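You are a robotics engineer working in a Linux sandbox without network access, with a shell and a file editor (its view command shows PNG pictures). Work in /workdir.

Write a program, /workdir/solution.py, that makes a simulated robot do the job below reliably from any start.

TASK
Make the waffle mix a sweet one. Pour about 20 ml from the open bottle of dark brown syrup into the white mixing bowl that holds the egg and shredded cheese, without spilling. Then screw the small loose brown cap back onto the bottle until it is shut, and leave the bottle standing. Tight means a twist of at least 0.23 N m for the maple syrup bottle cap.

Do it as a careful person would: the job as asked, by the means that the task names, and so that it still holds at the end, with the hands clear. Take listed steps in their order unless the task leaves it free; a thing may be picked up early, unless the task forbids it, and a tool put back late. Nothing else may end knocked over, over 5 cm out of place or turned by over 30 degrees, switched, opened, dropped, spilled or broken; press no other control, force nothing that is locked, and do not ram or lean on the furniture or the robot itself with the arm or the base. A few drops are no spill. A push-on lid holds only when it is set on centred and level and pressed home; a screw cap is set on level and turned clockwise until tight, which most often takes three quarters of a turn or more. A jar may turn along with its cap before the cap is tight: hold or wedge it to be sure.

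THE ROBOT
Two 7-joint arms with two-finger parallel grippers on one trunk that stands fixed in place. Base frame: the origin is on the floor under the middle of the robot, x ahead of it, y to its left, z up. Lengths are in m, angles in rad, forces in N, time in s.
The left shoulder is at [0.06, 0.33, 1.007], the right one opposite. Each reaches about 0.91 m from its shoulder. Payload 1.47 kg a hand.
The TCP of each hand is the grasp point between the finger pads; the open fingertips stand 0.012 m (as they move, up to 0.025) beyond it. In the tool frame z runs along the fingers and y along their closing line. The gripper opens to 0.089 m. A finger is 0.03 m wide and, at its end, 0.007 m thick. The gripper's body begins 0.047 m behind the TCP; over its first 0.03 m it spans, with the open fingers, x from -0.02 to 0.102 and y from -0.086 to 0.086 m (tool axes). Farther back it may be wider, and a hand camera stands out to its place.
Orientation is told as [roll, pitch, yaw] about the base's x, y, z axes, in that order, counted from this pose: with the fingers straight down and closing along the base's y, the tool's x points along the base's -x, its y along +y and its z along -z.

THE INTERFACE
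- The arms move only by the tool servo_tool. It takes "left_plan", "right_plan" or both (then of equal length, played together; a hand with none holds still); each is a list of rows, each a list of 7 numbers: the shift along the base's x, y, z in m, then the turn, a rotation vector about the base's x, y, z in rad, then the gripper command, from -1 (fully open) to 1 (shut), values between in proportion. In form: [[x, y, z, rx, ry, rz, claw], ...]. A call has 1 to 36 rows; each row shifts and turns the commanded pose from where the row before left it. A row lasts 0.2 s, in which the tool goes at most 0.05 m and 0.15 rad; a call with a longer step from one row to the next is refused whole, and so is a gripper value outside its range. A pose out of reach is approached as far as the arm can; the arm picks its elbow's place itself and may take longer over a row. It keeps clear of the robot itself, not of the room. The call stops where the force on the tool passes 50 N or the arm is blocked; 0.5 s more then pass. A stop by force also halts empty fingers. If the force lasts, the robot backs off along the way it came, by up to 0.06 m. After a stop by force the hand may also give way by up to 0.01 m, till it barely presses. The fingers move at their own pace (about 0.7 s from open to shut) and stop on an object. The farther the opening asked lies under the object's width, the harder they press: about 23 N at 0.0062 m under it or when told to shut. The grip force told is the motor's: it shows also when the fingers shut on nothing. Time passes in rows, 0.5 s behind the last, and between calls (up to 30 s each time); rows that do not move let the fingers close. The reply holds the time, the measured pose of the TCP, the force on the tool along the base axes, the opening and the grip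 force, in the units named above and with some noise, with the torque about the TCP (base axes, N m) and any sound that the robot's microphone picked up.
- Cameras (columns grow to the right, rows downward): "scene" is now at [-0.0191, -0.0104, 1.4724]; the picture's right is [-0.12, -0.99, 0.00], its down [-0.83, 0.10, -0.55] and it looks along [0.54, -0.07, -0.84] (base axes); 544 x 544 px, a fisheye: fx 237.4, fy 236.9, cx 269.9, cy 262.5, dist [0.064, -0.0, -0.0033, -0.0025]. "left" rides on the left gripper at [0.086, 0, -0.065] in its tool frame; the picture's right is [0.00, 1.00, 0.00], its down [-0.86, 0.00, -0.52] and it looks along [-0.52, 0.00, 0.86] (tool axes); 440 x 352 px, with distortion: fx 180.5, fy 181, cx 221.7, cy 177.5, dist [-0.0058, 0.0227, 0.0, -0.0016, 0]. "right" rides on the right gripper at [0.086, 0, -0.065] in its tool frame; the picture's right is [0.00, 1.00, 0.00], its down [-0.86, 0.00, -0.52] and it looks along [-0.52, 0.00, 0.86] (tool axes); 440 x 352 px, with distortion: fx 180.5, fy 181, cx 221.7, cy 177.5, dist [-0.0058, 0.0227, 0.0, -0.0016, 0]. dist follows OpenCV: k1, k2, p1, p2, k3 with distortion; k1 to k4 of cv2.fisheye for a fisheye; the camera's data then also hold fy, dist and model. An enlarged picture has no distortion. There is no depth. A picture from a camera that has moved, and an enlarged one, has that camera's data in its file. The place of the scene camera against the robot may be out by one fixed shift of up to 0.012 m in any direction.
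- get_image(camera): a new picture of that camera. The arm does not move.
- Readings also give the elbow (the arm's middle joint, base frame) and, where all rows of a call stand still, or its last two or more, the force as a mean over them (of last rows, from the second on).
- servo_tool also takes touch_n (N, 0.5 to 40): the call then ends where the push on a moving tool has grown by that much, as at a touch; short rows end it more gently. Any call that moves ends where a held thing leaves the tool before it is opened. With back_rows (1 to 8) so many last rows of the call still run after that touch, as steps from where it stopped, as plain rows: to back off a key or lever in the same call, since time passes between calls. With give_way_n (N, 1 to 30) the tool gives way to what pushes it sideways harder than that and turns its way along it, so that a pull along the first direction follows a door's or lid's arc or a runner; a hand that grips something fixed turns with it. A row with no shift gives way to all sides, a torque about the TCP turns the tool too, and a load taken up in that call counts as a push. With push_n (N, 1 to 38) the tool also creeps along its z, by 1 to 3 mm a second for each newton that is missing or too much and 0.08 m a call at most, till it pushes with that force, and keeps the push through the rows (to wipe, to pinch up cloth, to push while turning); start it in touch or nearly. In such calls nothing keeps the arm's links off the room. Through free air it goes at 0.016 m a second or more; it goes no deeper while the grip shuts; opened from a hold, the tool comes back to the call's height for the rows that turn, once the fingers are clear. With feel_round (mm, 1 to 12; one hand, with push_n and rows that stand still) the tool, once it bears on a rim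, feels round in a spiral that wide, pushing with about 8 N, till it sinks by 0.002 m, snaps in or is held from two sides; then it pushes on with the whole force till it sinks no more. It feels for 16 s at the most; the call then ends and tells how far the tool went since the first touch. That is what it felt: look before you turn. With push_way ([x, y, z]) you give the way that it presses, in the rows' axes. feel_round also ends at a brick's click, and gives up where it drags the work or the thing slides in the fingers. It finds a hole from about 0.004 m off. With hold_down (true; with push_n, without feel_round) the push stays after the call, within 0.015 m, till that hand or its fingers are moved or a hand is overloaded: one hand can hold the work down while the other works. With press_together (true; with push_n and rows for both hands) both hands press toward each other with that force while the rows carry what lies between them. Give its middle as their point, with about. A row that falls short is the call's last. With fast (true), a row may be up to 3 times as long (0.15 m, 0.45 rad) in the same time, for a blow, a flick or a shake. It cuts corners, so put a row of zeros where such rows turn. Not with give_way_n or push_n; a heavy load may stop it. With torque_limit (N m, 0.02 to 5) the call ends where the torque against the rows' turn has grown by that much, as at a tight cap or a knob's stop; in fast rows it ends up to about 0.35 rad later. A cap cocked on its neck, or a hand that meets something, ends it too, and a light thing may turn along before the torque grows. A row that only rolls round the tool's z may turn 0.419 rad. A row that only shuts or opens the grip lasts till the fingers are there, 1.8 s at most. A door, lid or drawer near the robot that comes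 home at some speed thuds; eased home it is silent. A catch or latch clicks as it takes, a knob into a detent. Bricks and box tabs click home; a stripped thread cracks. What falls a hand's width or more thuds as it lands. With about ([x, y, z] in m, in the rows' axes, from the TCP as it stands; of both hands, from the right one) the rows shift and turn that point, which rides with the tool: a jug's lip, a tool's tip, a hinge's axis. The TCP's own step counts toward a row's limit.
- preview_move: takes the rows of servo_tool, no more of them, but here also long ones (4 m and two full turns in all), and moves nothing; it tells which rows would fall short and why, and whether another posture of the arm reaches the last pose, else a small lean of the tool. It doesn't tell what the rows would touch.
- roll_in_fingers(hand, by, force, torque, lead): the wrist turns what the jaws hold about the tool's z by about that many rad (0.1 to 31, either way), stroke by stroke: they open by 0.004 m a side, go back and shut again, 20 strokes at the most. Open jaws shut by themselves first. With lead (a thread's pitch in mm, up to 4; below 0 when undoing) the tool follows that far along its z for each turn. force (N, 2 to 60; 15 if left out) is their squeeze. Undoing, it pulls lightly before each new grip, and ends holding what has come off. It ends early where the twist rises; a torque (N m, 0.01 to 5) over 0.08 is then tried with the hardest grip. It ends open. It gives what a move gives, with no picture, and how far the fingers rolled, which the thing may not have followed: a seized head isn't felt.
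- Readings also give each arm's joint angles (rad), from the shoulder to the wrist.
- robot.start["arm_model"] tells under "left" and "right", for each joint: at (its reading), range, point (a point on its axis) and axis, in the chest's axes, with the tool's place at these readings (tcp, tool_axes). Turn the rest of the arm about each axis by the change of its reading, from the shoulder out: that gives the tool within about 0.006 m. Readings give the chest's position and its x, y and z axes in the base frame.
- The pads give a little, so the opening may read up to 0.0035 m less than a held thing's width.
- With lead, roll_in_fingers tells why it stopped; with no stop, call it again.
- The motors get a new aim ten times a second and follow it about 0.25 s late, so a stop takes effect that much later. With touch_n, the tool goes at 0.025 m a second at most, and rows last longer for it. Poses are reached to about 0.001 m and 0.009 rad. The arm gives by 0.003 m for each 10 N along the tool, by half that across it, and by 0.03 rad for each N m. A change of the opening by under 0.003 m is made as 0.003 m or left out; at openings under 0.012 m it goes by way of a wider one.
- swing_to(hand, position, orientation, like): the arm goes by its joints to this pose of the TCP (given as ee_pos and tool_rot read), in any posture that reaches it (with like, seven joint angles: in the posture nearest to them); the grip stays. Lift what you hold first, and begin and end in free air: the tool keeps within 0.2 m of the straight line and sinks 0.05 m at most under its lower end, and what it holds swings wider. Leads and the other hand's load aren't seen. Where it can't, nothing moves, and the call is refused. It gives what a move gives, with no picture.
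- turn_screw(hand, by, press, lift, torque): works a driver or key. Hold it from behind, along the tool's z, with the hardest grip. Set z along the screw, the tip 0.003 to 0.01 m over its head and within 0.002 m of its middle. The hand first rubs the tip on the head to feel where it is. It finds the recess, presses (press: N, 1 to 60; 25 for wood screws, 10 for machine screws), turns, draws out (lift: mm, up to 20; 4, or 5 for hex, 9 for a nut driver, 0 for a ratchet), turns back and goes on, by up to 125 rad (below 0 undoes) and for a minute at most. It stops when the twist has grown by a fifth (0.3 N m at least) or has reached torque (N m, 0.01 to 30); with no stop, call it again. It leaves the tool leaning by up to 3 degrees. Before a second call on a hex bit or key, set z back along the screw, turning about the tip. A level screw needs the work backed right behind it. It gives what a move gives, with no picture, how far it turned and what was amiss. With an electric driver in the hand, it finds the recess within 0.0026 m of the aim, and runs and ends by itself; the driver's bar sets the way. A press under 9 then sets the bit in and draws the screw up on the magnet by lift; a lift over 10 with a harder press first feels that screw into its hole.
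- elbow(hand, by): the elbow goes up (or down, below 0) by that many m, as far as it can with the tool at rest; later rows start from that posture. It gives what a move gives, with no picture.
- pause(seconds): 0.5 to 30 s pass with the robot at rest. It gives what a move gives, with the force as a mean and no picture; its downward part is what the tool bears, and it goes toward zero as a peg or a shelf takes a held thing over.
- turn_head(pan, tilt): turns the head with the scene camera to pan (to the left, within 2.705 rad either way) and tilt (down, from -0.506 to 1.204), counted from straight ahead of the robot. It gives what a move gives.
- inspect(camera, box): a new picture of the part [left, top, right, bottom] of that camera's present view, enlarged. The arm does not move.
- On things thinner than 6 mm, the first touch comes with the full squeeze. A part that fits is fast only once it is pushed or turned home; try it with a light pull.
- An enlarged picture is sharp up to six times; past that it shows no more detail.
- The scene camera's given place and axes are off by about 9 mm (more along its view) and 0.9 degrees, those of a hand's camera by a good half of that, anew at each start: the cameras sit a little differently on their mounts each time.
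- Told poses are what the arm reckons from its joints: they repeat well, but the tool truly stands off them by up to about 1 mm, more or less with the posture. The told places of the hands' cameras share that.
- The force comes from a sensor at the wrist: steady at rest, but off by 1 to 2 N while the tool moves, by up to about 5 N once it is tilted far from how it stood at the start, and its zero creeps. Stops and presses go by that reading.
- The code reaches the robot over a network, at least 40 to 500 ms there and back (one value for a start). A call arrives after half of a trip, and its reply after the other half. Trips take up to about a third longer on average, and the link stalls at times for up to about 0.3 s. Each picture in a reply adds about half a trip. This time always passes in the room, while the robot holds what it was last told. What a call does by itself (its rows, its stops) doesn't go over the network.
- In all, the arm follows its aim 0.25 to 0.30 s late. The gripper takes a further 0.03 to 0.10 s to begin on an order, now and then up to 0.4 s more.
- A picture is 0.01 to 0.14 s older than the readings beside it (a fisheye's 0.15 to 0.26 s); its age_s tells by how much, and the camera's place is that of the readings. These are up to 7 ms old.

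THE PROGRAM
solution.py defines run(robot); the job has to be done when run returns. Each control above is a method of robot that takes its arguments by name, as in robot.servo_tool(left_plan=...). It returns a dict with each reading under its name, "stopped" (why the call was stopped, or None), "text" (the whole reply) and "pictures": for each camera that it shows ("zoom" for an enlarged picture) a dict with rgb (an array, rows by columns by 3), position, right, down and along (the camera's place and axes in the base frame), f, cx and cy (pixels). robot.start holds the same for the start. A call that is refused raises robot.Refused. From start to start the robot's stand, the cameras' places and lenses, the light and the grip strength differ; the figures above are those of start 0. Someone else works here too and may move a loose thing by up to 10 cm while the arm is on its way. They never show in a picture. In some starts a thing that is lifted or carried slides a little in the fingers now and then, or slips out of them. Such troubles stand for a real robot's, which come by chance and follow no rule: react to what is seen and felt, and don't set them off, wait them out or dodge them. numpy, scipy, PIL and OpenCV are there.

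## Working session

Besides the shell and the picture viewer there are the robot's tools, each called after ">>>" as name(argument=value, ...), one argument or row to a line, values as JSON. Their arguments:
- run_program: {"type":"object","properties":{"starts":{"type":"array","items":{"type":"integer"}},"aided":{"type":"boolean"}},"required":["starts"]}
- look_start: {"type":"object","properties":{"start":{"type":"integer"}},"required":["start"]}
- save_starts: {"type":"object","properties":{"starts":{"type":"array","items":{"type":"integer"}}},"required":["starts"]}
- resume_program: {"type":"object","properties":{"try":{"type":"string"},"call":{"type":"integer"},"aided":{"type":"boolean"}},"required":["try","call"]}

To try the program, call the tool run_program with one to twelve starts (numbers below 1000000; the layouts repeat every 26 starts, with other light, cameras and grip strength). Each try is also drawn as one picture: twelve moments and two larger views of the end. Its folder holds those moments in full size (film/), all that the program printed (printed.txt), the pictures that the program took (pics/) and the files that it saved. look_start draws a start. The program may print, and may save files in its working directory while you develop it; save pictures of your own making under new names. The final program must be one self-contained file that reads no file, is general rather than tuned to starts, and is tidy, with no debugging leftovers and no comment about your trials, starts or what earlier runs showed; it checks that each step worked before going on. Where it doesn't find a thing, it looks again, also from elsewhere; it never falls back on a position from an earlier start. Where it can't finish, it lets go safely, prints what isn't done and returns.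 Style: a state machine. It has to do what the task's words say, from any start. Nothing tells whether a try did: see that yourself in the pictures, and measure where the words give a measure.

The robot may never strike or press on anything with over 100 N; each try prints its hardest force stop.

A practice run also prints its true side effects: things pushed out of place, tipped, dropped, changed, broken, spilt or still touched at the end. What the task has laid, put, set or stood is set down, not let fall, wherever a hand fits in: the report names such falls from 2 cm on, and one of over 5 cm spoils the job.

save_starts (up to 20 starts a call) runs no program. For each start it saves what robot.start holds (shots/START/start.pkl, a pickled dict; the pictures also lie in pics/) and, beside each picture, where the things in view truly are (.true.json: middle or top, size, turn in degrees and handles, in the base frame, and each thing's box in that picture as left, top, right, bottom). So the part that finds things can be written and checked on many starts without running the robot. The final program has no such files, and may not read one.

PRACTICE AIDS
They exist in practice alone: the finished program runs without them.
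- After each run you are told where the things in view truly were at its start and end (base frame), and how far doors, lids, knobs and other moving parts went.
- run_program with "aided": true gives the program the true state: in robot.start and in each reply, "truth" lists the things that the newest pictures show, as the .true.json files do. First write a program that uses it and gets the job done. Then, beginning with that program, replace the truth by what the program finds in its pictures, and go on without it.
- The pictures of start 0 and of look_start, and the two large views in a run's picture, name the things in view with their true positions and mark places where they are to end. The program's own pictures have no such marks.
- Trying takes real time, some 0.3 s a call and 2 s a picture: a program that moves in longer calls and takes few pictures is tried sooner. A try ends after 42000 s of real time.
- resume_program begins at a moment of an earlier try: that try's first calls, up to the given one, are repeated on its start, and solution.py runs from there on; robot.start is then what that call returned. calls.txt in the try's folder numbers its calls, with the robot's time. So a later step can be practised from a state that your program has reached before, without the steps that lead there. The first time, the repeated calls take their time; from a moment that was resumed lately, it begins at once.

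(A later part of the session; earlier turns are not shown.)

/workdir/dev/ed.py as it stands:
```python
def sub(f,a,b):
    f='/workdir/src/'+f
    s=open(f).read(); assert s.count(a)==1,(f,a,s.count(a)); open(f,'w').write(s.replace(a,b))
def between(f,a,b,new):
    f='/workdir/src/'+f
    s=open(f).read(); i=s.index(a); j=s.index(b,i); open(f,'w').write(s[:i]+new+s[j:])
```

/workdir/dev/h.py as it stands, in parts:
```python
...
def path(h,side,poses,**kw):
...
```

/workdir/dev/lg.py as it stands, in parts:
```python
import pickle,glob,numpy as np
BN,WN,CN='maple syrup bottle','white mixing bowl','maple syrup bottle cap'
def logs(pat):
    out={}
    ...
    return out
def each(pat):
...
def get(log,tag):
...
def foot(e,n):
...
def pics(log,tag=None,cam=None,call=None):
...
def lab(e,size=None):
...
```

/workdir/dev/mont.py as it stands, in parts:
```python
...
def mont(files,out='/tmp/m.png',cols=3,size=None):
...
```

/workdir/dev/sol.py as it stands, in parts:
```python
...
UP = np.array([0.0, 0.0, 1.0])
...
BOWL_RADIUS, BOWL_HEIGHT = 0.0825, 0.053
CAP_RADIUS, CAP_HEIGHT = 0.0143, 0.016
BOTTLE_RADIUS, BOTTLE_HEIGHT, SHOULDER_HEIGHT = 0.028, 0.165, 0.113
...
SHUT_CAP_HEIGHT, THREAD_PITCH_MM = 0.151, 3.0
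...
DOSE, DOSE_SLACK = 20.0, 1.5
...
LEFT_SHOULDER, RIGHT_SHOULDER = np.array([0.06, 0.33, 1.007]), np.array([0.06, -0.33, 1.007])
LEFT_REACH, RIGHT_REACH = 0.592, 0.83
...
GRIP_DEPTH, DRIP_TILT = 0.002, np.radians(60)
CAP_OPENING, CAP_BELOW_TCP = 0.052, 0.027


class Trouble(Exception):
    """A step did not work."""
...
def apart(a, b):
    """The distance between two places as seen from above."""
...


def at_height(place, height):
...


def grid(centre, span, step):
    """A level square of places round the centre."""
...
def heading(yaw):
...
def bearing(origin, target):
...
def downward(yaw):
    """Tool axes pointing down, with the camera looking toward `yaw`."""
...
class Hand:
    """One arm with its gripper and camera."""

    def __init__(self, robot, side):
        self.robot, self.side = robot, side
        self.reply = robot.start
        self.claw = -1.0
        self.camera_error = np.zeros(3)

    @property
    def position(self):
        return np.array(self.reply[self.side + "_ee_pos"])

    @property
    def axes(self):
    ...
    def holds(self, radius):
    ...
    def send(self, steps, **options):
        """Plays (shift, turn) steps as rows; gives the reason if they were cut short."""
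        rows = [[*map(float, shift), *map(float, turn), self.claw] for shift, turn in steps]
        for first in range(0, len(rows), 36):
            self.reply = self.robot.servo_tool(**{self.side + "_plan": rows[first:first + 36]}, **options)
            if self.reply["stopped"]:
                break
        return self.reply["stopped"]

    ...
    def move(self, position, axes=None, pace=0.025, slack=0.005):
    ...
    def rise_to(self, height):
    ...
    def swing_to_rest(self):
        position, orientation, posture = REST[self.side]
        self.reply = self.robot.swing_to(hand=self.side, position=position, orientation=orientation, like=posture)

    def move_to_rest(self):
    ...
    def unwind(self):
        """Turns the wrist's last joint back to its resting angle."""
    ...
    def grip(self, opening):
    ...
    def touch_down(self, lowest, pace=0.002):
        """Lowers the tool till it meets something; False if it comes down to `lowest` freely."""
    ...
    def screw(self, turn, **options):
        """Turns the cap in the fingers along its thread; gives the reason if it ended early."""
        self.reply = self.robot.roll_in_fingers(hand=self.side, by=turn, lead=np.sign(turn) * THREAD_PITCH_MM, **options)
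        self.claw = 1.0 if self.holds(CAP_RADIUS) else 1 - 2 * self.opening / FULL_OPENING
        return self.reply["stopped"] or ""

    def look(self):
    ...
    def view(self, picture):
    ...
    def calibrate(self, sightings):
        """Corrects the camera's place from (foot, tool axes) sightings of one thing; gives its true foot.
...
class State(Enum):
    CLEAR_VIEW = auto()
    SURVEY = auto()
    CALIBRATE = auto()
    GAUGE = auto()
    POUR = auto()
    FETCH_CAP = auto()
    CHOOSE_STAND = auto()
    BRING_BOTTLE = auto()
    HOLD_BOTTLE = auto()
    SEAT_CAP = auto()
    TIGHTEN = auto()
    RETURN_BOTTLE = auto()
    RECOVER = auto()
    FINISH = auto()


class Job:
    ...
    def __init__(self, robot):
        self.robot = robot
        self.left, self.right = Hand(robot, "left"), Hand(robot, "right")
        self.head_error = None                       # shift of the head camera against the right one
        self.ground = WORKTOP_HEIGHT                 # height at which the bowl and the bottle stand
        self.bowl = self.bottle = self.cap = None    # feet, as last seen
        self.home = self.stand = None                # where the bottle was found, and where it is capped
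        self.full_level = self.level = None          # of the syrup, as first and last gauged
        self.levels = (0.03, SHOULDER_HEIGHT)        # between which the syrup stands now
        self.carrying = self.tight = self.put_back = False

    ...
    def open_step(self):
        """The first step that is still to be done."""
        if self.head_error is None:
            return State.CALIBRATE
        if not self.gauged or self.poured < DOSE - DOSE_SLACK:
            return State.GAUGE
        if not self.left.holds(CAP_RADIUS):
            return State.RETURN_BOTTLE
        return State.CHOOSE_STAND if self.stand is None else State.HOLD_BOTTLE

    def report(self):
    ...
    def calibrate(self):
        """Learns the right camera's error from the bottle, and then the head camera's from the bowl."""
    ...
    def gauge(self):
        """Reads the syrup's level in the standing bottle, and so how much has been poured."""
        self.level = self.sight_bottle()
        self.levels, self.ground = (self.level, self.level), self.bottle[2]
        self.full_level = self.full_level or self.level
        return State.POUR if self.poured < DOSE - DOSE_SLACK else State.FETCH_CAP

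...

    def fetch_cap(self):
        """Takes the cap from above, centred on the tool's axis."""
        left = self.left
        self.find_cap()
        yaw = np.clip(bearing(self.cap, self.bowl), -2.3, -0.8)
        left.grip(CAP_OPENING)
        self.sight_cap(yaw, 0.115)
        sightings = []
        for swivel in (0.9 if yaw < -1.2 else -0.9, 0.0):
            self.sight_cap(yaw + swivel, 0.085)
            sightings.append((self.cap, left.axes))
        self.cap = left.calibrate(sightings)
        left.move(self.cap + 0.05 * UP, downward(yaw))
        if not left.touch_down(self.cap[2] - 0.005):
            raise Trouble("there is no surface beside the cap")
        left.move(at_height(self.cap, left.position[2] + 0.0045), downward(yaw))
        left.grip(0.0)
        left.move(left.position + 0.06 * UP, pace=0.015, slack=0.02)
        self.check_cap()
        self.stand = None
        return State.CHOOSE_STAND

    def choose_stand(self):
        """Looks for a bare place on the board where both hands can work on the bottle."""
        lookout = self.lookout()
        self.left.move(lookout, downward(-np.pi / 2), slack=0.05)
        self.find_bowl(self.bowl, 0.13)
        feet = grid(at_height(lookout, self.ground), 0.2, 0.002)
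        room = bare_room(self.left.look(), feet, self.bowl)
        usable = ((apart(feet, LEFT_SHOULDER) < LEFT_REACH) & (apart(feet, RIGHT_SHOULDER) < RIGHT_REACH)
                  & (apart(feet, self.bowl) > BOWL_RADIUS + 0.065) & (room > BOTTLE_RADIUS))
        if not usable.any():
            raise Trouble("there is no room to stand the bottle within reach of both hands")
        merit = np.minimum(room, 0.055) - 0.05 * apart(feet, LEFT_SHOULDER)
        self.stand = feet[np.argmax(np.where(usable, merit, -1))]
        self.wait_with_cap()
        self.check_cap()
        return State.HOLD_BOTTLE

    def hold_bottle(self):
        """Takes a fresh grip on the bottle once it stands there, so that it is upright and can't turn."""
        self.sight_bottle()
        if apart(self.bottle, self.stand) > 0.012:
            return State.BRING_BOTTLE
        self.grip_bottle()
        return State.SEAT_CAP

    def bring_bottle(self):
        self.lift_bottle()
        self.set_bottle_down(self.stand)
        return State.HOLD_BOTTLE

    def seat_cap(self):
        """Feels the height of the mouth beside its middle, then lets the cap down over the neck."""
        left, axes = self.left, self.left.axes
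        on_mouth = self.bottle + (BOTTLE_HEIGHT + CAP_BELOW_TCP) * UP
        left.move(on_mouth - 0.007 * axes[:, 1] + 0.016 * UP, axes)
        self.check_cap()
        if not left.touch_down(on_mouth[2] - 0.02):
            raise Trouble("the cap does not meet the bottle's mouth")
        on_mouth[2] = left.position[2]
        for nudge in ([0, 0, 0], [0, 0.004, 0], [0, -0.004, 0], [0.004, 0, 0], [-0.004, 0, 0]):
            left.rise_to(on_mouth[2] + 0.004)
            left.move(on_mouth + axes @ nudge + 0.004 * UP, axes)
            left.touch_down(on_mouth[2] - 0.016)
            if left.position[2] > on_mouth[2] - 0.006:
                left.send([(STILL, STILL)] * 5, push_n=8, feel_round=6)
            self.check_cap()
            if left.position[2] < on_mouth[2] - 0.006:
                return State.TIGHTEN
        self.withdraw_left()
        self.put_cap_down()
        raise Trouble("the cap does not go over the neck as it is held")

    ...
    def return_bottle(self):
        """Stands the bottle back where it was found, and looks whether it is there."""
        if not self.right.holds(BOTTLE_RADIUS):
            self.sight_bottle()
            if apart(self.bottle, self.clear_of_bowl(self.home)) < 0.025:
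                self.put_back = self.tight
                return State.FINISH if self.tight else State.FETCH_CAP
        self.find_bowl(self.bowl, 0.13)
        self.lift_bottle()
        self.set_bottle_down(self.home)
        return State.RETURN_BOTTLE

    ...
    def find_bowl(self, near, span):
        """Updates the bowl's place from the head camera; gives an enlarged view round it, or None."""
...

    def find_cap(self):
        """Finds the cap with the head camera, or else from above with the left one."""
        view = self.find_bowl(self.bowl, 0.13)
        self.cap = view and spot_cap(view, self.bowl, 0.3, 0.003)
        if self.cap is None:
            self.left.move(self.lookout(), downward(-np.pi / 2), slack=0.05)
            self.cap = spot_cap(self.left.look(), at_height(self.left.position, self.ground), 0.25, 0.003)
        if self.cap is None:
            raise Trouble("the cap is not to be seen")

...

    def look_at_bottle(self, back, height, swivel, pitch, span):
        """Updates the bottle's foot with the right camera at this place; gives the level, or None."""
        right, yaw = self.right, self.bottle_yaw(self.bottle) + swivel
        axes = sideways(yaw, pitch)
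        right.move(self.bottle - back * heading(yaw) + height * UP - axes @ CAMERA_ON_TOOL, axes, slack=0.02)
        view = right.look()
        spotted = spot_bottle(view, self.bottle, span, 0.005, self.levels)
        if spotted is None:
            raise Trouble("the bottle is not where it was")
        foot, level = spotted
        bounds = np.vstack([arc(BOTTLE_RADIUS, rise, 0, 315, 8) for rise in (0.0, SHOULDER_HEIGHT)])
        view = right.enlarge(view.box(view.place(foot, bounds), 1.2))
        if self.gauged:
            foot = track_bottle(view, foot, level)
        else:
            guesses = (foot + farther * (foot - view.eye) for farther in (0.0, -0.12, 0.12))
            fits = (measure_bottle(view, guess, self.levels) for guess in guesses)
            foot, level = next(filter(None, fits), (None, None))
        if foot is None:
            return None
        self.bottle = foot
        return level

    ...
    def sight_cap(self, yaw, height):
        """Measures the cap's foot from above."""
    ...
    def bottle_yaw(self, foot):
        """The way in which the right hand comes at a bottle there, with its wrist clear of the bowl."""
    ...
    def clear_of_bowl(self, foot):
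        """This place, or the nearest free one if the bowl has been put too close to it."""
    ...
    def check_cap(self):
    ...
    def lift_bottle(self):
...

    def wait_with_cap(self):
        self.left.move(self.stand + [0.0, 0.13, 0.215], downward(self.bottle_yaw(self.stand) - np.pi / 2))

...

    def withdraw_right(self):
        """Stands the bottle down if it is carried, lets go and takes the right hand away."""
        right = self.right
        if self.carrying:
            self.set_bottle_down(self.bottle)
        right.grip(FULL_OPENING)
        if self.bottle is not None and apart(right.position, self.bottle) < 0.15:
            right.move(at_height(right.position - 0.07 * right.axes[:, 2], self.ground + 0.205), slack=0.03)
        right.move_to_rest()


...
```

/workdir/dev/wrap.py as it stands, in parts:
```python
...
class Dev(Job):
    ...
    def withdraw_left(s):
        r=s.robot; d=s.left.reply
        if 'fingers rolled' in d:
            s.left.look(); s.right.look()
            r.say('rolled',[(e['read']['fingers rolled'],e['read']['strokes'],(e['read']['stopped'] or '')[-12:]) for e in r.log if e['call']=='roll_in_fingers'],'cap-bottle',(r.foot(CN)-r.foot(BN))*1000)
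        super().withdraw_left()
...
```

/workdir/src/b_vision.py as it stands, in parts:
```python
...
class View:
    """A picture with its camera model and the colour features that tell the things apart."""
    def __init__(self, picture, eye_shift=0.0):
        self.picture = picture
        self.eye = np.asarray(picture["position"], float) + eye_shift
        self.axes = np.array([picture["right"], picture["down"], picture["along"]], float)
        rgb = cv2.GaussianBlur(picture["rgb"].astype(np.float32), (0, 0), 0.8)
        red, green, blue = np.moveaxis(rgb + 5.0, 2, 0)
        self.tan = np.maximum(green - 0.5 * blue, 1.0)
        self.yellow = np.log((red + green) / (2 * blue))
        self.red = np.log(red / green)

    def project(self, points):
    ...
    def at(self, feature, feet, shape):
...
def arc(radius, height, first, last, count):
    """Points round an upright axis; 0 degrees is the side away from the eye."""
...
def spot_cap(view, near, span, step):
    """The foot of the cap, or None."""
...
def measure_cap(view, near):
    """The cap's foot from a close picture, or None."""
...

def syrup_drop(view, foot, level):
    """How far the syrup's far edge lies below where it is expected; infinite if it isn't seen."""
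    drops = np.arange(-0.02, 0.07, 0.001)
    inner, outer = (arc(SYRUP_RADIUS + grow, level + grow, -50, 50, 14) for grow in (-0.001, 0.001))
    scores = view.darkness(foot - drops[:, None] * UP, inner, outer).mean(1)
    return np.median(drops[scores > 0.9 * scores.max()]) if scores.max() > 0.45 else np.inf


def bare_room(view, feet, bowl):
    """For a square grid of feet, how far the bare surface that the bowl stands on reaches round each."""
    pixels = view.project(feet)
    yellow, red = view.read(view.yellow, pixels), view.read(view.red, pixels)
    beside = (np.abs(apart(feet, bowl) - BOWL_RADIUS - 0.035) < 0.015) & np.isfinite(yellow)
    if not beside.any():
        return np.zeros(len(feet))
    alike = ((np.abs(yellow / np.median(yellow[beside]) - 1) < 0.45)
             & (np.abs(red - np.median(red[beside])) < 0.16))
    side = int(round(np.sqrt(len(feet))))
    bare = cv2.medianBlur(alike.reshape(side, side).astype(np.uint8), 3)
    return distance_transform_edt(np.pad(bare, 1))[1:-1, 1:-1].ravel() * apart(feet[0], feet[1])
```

View /tmp/m.png

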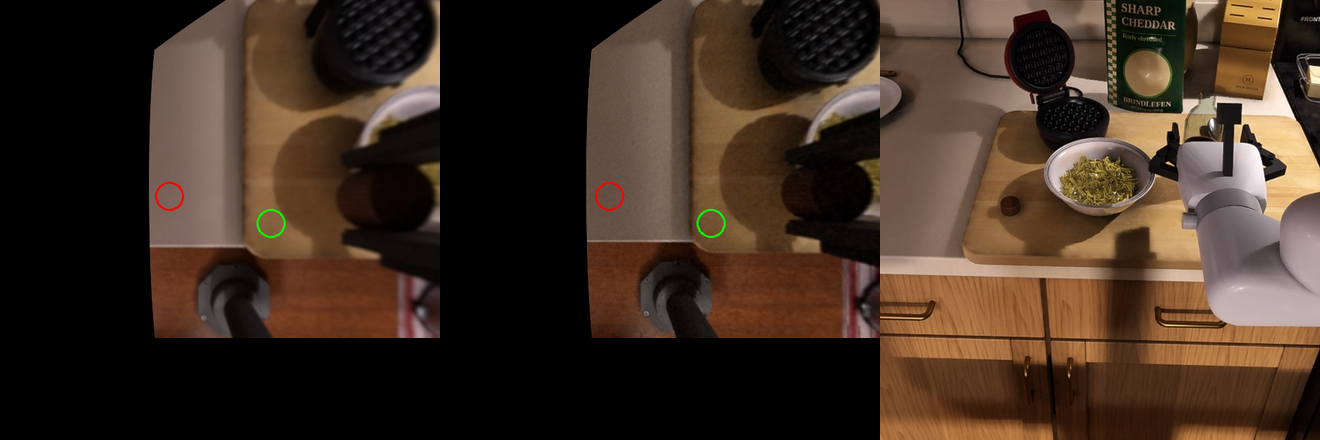

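```bash
cd /workdir; cp -r src dev/src_v1; python3 - <<'EOF'
import sys; sys.path.insert(0,'dev')
from ed import *
sub('a_head.py',"CAP_OPENING, CAP_BELOW_TCP = 0.052, 0.027\n","CAP_OPENING, CAP_BELOW_TCP = 0.052, 0.027\nBESIDE_FOOT, BESIDE_NECK = [0.055, 0.15, 0.05], [0.0, 0.13, 0.215]  # the left TCP from the bottle's foot\n")
between('b_vision.py',"def bare_room(","    pixels = view.project(feet)",'''def bare_room(view, feet, bowl, cap):
    """For a square grid of feet, how far the bare board will reach round each once the cap is taken."""
''')
between('b_vision.py',"    side = int(round(np.sqrt","    return distance_transform_edt",'''    side, step = int(round(np.sqrt(len(feet)))), apart(feet[0], feet[1])
    bare = cv2.medianBlur(alike.reshape(side, side).astype(np.uint8), 3)
    patch = cv2.getStructuringElement(cv2.MORPH_ELLIPSE, (2 * int(0.025 / step) + 1,) * 2)
    bare |= cv2.morphologyEx(bare, cv2.MORPH_CLOSE, patch) & (apart(feet, cap) < 0.04).reshape(side, side)
''')
sub('b_vision.py',".ravel() * apart(feet[0], feet[1])",".ravel() * step")
sub('b_vision.py',"def syrup_drop(",'''def hollow_side_up(view, foot):
    """Whether the cap shows its black inside within a lighter rim."""
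    inside, rim = (np.nanmedian(view.at(view.light, foot, arc(radius, CAP_HEIGHT, 0, 350, 36)))
                   for radius in (0.007, CAP_RADIUS - 0.0008))
    return inside < 0.5 * rim


def syrup_drop(''')
sub('b_vision.py',"        self.tan = np","        self.light = rgb.mean(2)\n        self.tan = np")

# hands share the newest readings
sub('d_hand.py','''    """One arm with its gripper and camera."""

    def __init__(self, robot, side):
        self.robot, self.side = robot, side
        self.reply = robot.start
''','''    """One arm with its gripper and camera; both hands keep the newest readings in the same `reply`."""

    def __init__(self, robot, side, reply):
        self.robot, self.side, self.reply = robot, side, reply
''')
sub('d_hand.py','''self.reply = self.robot.servo_tool(**{self.side + "_plan": rows[first:first + 36]}, **options)''','''self.reply.update(self.robot.servo_tool(**{self.side + "_plan": rows[first:first + 36]}, **options))''')
sub('d_hand.py','''self.reply = self.robot.swing_to(hand=self.side, position=position, orientation=orientation, like=posture)''','''self.reply.update(self.robot.swing_to(hand=self.side, position=position, orientation=orientation, like=posture))''')
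sub('d_hand.py','''        self.reply = self.robot.roll_in_fingers(hand=self.side, by=turn, lead=np.sign(turn) * THREAD_PITCH_MM, **options)
''','''        lead = np.sign(turn) * THREAD_PITCH_MM
        self.reply.update(self.robot.roll_in_fingers(hand=self.side, by=turn, lead=lead, **options))
        if self.opening < CAP_RADIUS:
            raise Trouble("the cap is not between the fingers")
''')

sub('e_job.py','''        self.left, self.right = Hand(robot, "left"), Hand(robot, "right")
''','''        reply = dict(robot.start)
        self.left, self.right = Hand(robot, "left", reply), Hand(robot, "right", reply)
''')
sub('e_job.py','''    FETCH_CAP = auto()
    CHOOSE_STAND = auto()
''','''    CHOOSE_STAND = auto()
    FETCH_CAP = auto()
''')
sub('e_job.py','''        if not self.left.holds(CAP_RADIUS):
            return State.RETURN_BOTTLE
        return State.CHOOSE_STAND if self.stand is None else State.HOLD_BOTTLE
''','''        return State.HOLD_BOTTLE if self.left.holds(CAP_RADIUS) else State.RETURN_BOTTLE
''')
sub('e_job.py',"DOSE - DOSE_SLACK else State.FETCH_CAP","DOSE - DOSE_SLACK else State.CHOOSE_STAND")
sub('e_job.py',"State.FINISH if self.tight else State.FETCH_CAP","State.FINISH if self.tight else State.CHOOSE_STAND")
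between('e_job.py',"    def fetch_cap(self):","    def hold_bottle(self):",'''    def choose_stand(self):
        """Finds the cap, and a bare place on the board where both hands can work on the bottle."""
        from_head = self.find_bowl(self.bowl, 0.13)
        outward = heading(bearing(LEFT_SHOULDER, self.bowl + [0.0, 0.18, 0.0]))
        lookout = at_height(LEFT_SHOULDER + (LEFT_REACH - 0.02) * outward, self.ground)
        self.left.move(lookout + 0.19 * UP, downward(-np.pi / 2), slack=0.05)
        from_hand = self.left.look()
        self.cap = from_head and spot_cap(from_head, self.bowl, 0.3, 0.003)
        if self.cap is None:
            self.cap = spot_cap(from_hand, lookout, 0.25, 0.003)
        if self.cap is None:
            raise Trouble("the cap is not to be seen")
        feet = grid(lookout, 0.2, 0.002)
        room = bare_room(from_hand, feet, self.bowl, self.cap)
        usable = ((apart(feet, LEFT_SHOULDER) < LEFT_REACH) & (apart(feet, RIGHT_SHOULDER) < RIGHT_REACH)
                  & (apart(feet, self.bowl) > BOWL_RADIUS + 0.065) & (room > BOTTLE_RADIUS))
        if not usable.any():
            raise Trouble("there is no room to stand the bottle within reach of both hands")
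        merit = np.minimum(room, 0.055) - 0.05 * apart(feet, LEFT_SHOULDER)
        self.stand = feet[np.argmax(np.where(usable, merit, -1))]
        return State.FETCH_CAP

    def fetch_cap(self):
        """Takes the cap from above, centred on the tool's axis, and carries it low out of the bottle's way."""
        left, yaw = self.left, np.clip(bearing(self.cap, self.bowl), -2.3, -0.8)
        left.grip(CAP_OPENING)
        self.sight_cap(yaw, 0.115)
        sightings = []
        for swivel in (0.9 if yaw < -1.2 else -0.9, 0.0):
            self.sight_cap(yaw + swivel, 0.085)
            sightings.append((self.cap, left.axes))
        self.cap = left.calibrate(sightings)
        left.move(self.cap + 0.05 * UP, downward(yaw))
        if not left.touch_down(self.cap[2] - 0.005):
            raise Trouble("there is no surface beside the cap")
        left.move(at_height(self.cap, left.position[2] + 0.0045), downward(yaw))
        left.grip(0.0)
        left.rise_to(self.ground + BESIDE_FOOT[2])
        self.check_cap()
        self.carry_cap(BESIDE_FOOT)
        return State.HOLD_BOTTLE

''')
sub('e_job.py','''    def bring_bottle(self):
        self.lift_bottle()
''','''    def bring_bottle(self):
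        self.find_bowl(self.bowl, 0.13)
        if apart(self.stand, self.clear_of_bowl(self.stand)) > 0:
            self.put_cap_down()
            raise Trouble("the bowl stands where the bottle was to go")
        self.lift_bottle()
''')
sub('e_job.py','''        left, axes = self.left, self.left.axes
        on_mouth''','''        self.carry_cap(BESIDE_NECK)
        left, axes = self.left, self.left.axes
        on_mouth''')
sub('e_job.py',"            if left.position[2] < on_mouth[2] - 0.006:\n","            if 0.006 < on_mouth[2] - left.position[2] < 0.014:\n")
sub('e_job.py',"left.touch_down(on_mouth[2] - 0.016)","left.touch_down(on_mouth[2] - 0.017)")
between('e_job.py',"    def find_cap(self):","    def look_at_bottle(",'')
between('e_job.py',"    def wait_with_cap(self):","    def withdraw_right(self):",'''    def carry_cap(self, offset):
        self.left.move(self.stand + offset, downward(self.bottle_yaw(self.stand) - np.pi / 2), slack=0.02)
        self.check_cap()

    def put_cap_down(self):
        """Sets a cap that is still held on the worktop below it."""
        if self.left.holds(CAP_RADIUS) and self.left.touch_down(self.ground - 0.02):
            self.left.grip(CAP_OPENING)

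    def withdraw_left(self):
        """Takes the left hand to its rest or, if it holds the cap, down beside the bottle."""
        left = self.left
        if not left.holds(CAP_RADIUS):
            left.grip(CAP_OPENING)
            self.raise_left()
            left.move_to_rest()
            return
        if left.position[2] > self.ground + SHOULDER_HEIGHT:
            self.raise_left()
            self.carry_cap(BESIDE_NECK)
        self.carry_cap(BESIDE_FOOT)

    def raise_left(self):
        self.left.rise_to(self.ground + BOTTLE_HEIGHT + 0.047)
        if self.cap is not None:
            self.left.unwind()

''')
EOF
sh src/mk.sh; awk 'length>120' dev/sol.py
cat > dev/t19.py <<'EOF'
import sys; sys.path.insert(0,'/workdir/dev')
from lg import *; from sol import *
for name,log in each('02[1-5]*'):
    out=[]
    for e in pics(log,'fetch_cap','left','inspect'):
        v=View(e['pic']); f=foot(e,CN)
        s=spot_cap(v,f,0.02,0.002)
        m=None if s is None else measure_cap(v,s)
        if m is None: out.append('--'); continue
        a,b=(np.nanmedian(v.at(v.light, m, arc(r, CAP_HEIGHT, 0, 350, 36))) for r in (0.007, CAP_RADIUS - 0.0008))
        out.append(f"{a:.0f}/{b:.0f}{'F' if e['truth'][CN]['tilt']>90 else ''}")
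    print(name,*out)
EOF
python3 dev/t19.py
```

```text
021_start25 28/21 26/24 39/23
021_start29 26/19 18/17 38/22
022_start34 31/22 23/20 35/21
022_start35 31/24 24/22 36/23
022_start36 26/17 26/24 37/21
022_start37 31/23 23/19 39/23
022_start38 35/25 20/18 41/24
022_start39 29/18 22/19 37/19
022_start40 37/28 31/28 45/28
022_start41 32/25 24/23 39/25
022_start42 30/20 25/22 36/21
022_start43 33/23 30/26 52/27
022_start44 31/23 21/20 37/20
022_start45 29/21 21/19 35/21
024_start46 33/21 21/19 37/20
025_start47 26/18 18/16 39/19 2/22F 3/23F 3/18F 2/21F 2/14F 2/15F 3/14F 2/12F 2/13F 2/14F 3/12F 2/15F 3/14F 2/16F 3/13F 2/16F
```

```bash
cd /workdir; sed -i "s/if 'fingers rolled' in d:/if r.tag=='tighten':/" dev/wrap.py; cp dev/solution_wrap.py solution.py; cat solution.py
```

```text
import sys; sys.path.insert(0,'/workdir/dev')
from wrap import *
def run(robot): go(robot)
```

>>> run_program(
  starts=[47,48],
  aided=true,
)

```text
start 47: the program ran to its end; ended at 218 s after 136 calls; force stops 0; side effects: none; picture: runs/026_start47/film.png
truly, at the start (base frame, m): maple syrup bottle middle [0.7, -0.13, 1.016], turned -90.0 degrees; white mixing bowl middle [0.665, 0.019, 0.961], turned -90.0 degrees; maple syrup bottle cap middle [0.63, 0.15, 0.942], turned -90.0 degrees
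truly, at the end (base frame, m): maple syrup bottle middle [0.698, -0.131, 1.016], turned -93.0 degrees; white mixing bowl middle [0.665, 0.019, 0.961], turned -90.0 degrees; steel fork middle [0.602, -0.203, 0.942], turned 74.0 degrees; maple syrup bottle cap middle [0.698, -0.131, 1.094], turned -6.0 degrees; steel spoon middle [0.773, -0.199, 0.942], turned 12.0 degrees; wooden chopping board middle [0.721, -0.066, 0.924], turned -90.0 degrees; steel frying pan middle [0.711, -0.637, 0.965], turned -78.0 degrees
truly, parts that move: fourth counter drawer slides from 0 (shut) to 380 (open) mm: 0 at the start, 0 to 0 on the way, 0 at the end; waffle maker lid turns from 0 (shut) to 114 (open) degrees: 114 at the start, 114 to 114 on the way, 114 at the end; waffle maker switch slides from 0 (shut) to 12 (open) mm: 0 at the start, 0 to 0 on the way, 0 at the end; third counter drawer slides from 0 (shut) to 380 (open) mm: 0 at the start, 0 to 0 on the way, 0 at the end
BRING_BOTTLE: the bottle slipped out of the fingers
Poured 20.5 ml.

start 48: the program ran to its end; ended at 257 s after 183 calls; force stops 0; side effects: none; picture: runs/026_start48/film.png
truly, at the start (base frame, m): maple syrup bottle middle [0.75, -0.13, 1.016], turned -90.0 degrees; white mixing bowl middle [0.715, 0.019, 0.961], turned -90.0 degrees
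truly, at the end (base frame, m): maple syrup bottle middle [0.75, -0.131, 1.016], turned -78.0 degrees; white mixing bowl middle [0.715, 0.019, 0.961], turned -90.0 degrees; steel fork middle [0.652, -0.203, 0.942], turned 74.0 degrees; maple syrup bottle cap middle [0.75, -0.131, 1.094], turned -20.0 degrees; steel spoon middle [0.823, -0.199, 0.942], turned 12.0 degrees; wooden chopping board middle [0.771, -0.066, 0.924], turned -90.0 degrees; steel frying pan middle [0.761, -0.637, 0.965], turned -78.0 degrees
truly, parts that move: fourth counter drawer slides from 0 (shut) to 380 (open) mm: 0 at the start, 0 to 0 on the way, 0 at the end; waffle maker lid turns from 0 (shut) to 114 (open) degrees: 114 at the start, 114 to 114 on the way, 114 at the end; waffle maker switch slides from 0 (shut) to 12 (open) mm: 0 at the start, 0 to 0 on the way, 0 at the end; third counter drawer slides from 0 (shut) to 380 (open) mm: 0 at the start, 0 to 0 on the way, 0 at the end
POUR: the bottle is not in its place between the fingers
RETURN_BOTTLE: the bottle is not in its place between the fingers
Poured 19.4 ml.
2 x RETURN_BOTTLE: the bottle is not in its place
```

```bash
cd /workdir; cat runs/026_start47/dev.txt | cut -c1-200; grep -v '^--' runs/026_start48/dev.txt | cut -c1-200; python3 - <<'EOF'
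import sys; sys.path.insert(0,'/workdir/dev')
from lg import *; from mont import mont
ims=[]
for name,log in each('026*'):
    ims.append(lab(pics(log,'choose_stand','left','get_image')[0]))
    ims.append(lab(pics(log,'bring_bottle','scene','inspect')[0]))
    ims.append(lab(pics(log,'hold_bottle','right','get_image')[-1]))
mont(ims,cols=3,size=400)
EOF
```

```text
-- clear_view 0 0.0
-- survey 2 9.7
-- calibrate 5 11.1
cal R [0.9 4.8 6.3] bottle err [ 0.7 -1.4  0.2] bowl err [-1.1 -2.9  0.2]
-- gauge 20 25.4
gauge level 83.3 poured 0.0 [ 0.3 -1.7  0.4]
-- pour 23 30.3
-- gauge 38 59.7
gauge level 74.0 poured 20.5 [ 0.1 -1.   0.3]
-- choose_stand 41 61.3
stand [-66.6 131.1   0.3]
-- fetch_cap 45 65.8
cal L [12.9 -5.3 -0. ] cap in tool [-0.5  0.2 26.7]
-- hold_bottle 62 87.4
-- bring_bottle 65 88.9
BRING_BOTTLE: the bottle slipped out of the fingers
-- recover 71 97.0
-- survey 77 106.4
-- hold_bottle 80 107.6
-- bring_bottle 86 113.4
-- hold_bottle 96 132.6
hold err [ 0.2 -0.7  0.3]
-- seat_cap 102 139.2
seat feels 1 [array([-5.9, -3. , -0.9]), array([-0.1,  0.2, -0.9]), array([  0.7,   1.4, -10.9])] cap-bottle [  1.   0. 154.] 1
-- tighten 111 155.8
rolled [(4.52, 3, 'ue asked for'), (0.017, 2, 'ue asked for')] cap-bottle [  1.   0. 151.]
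-- return_bottle 120 194.3
-- return_bottle 127 208.1
-- finish 130 209.4
Poured 20.5 ml.
The cap is tight and the bottle stands in its place.
cal R [-0.9 -0.1 -0.2] bottle err [ 0.6 -0.6  0.4] bowl err [ 1.1 -2.1  0.4]
gauge level 71.0 poured 0.0 [ 0.6 -0.9  0.1]
POUR: the bottle is not in its place between the fingers
gauge level 71.0 poured 0.0 [1.  0.  0.1]
gauge level 62.2 poured 19.4 [ 0.8 -0.8 -0.4]
stand [-84.4 153.4  -0.4]
cal L [-0.9  2.8  0. ] cap in tool [-0.2  0.1 27.6]
hold err [ 0.5  0.3 -1.4]
seat feels 1 [array([-6.5, -3.4,  0.6]), array([0.1, 0.1, 0.1]), array([-0.9,  1.4, -9.5])] cap-bottle [  0.   0. 154.] 0
rolled [(4.398, 3, 'ue asked for'), (0.017, 2, 'ue asked for')] cap-bottle [  0.   0. 151.]
RETURN_BOTTLE: the bottle is not in its place between the fingers
RETURN_BOTTLE: the bottle is not in its place between the fingers
Poured 19.4 ml.
The cap is tight and the bottle stands in its place.
```

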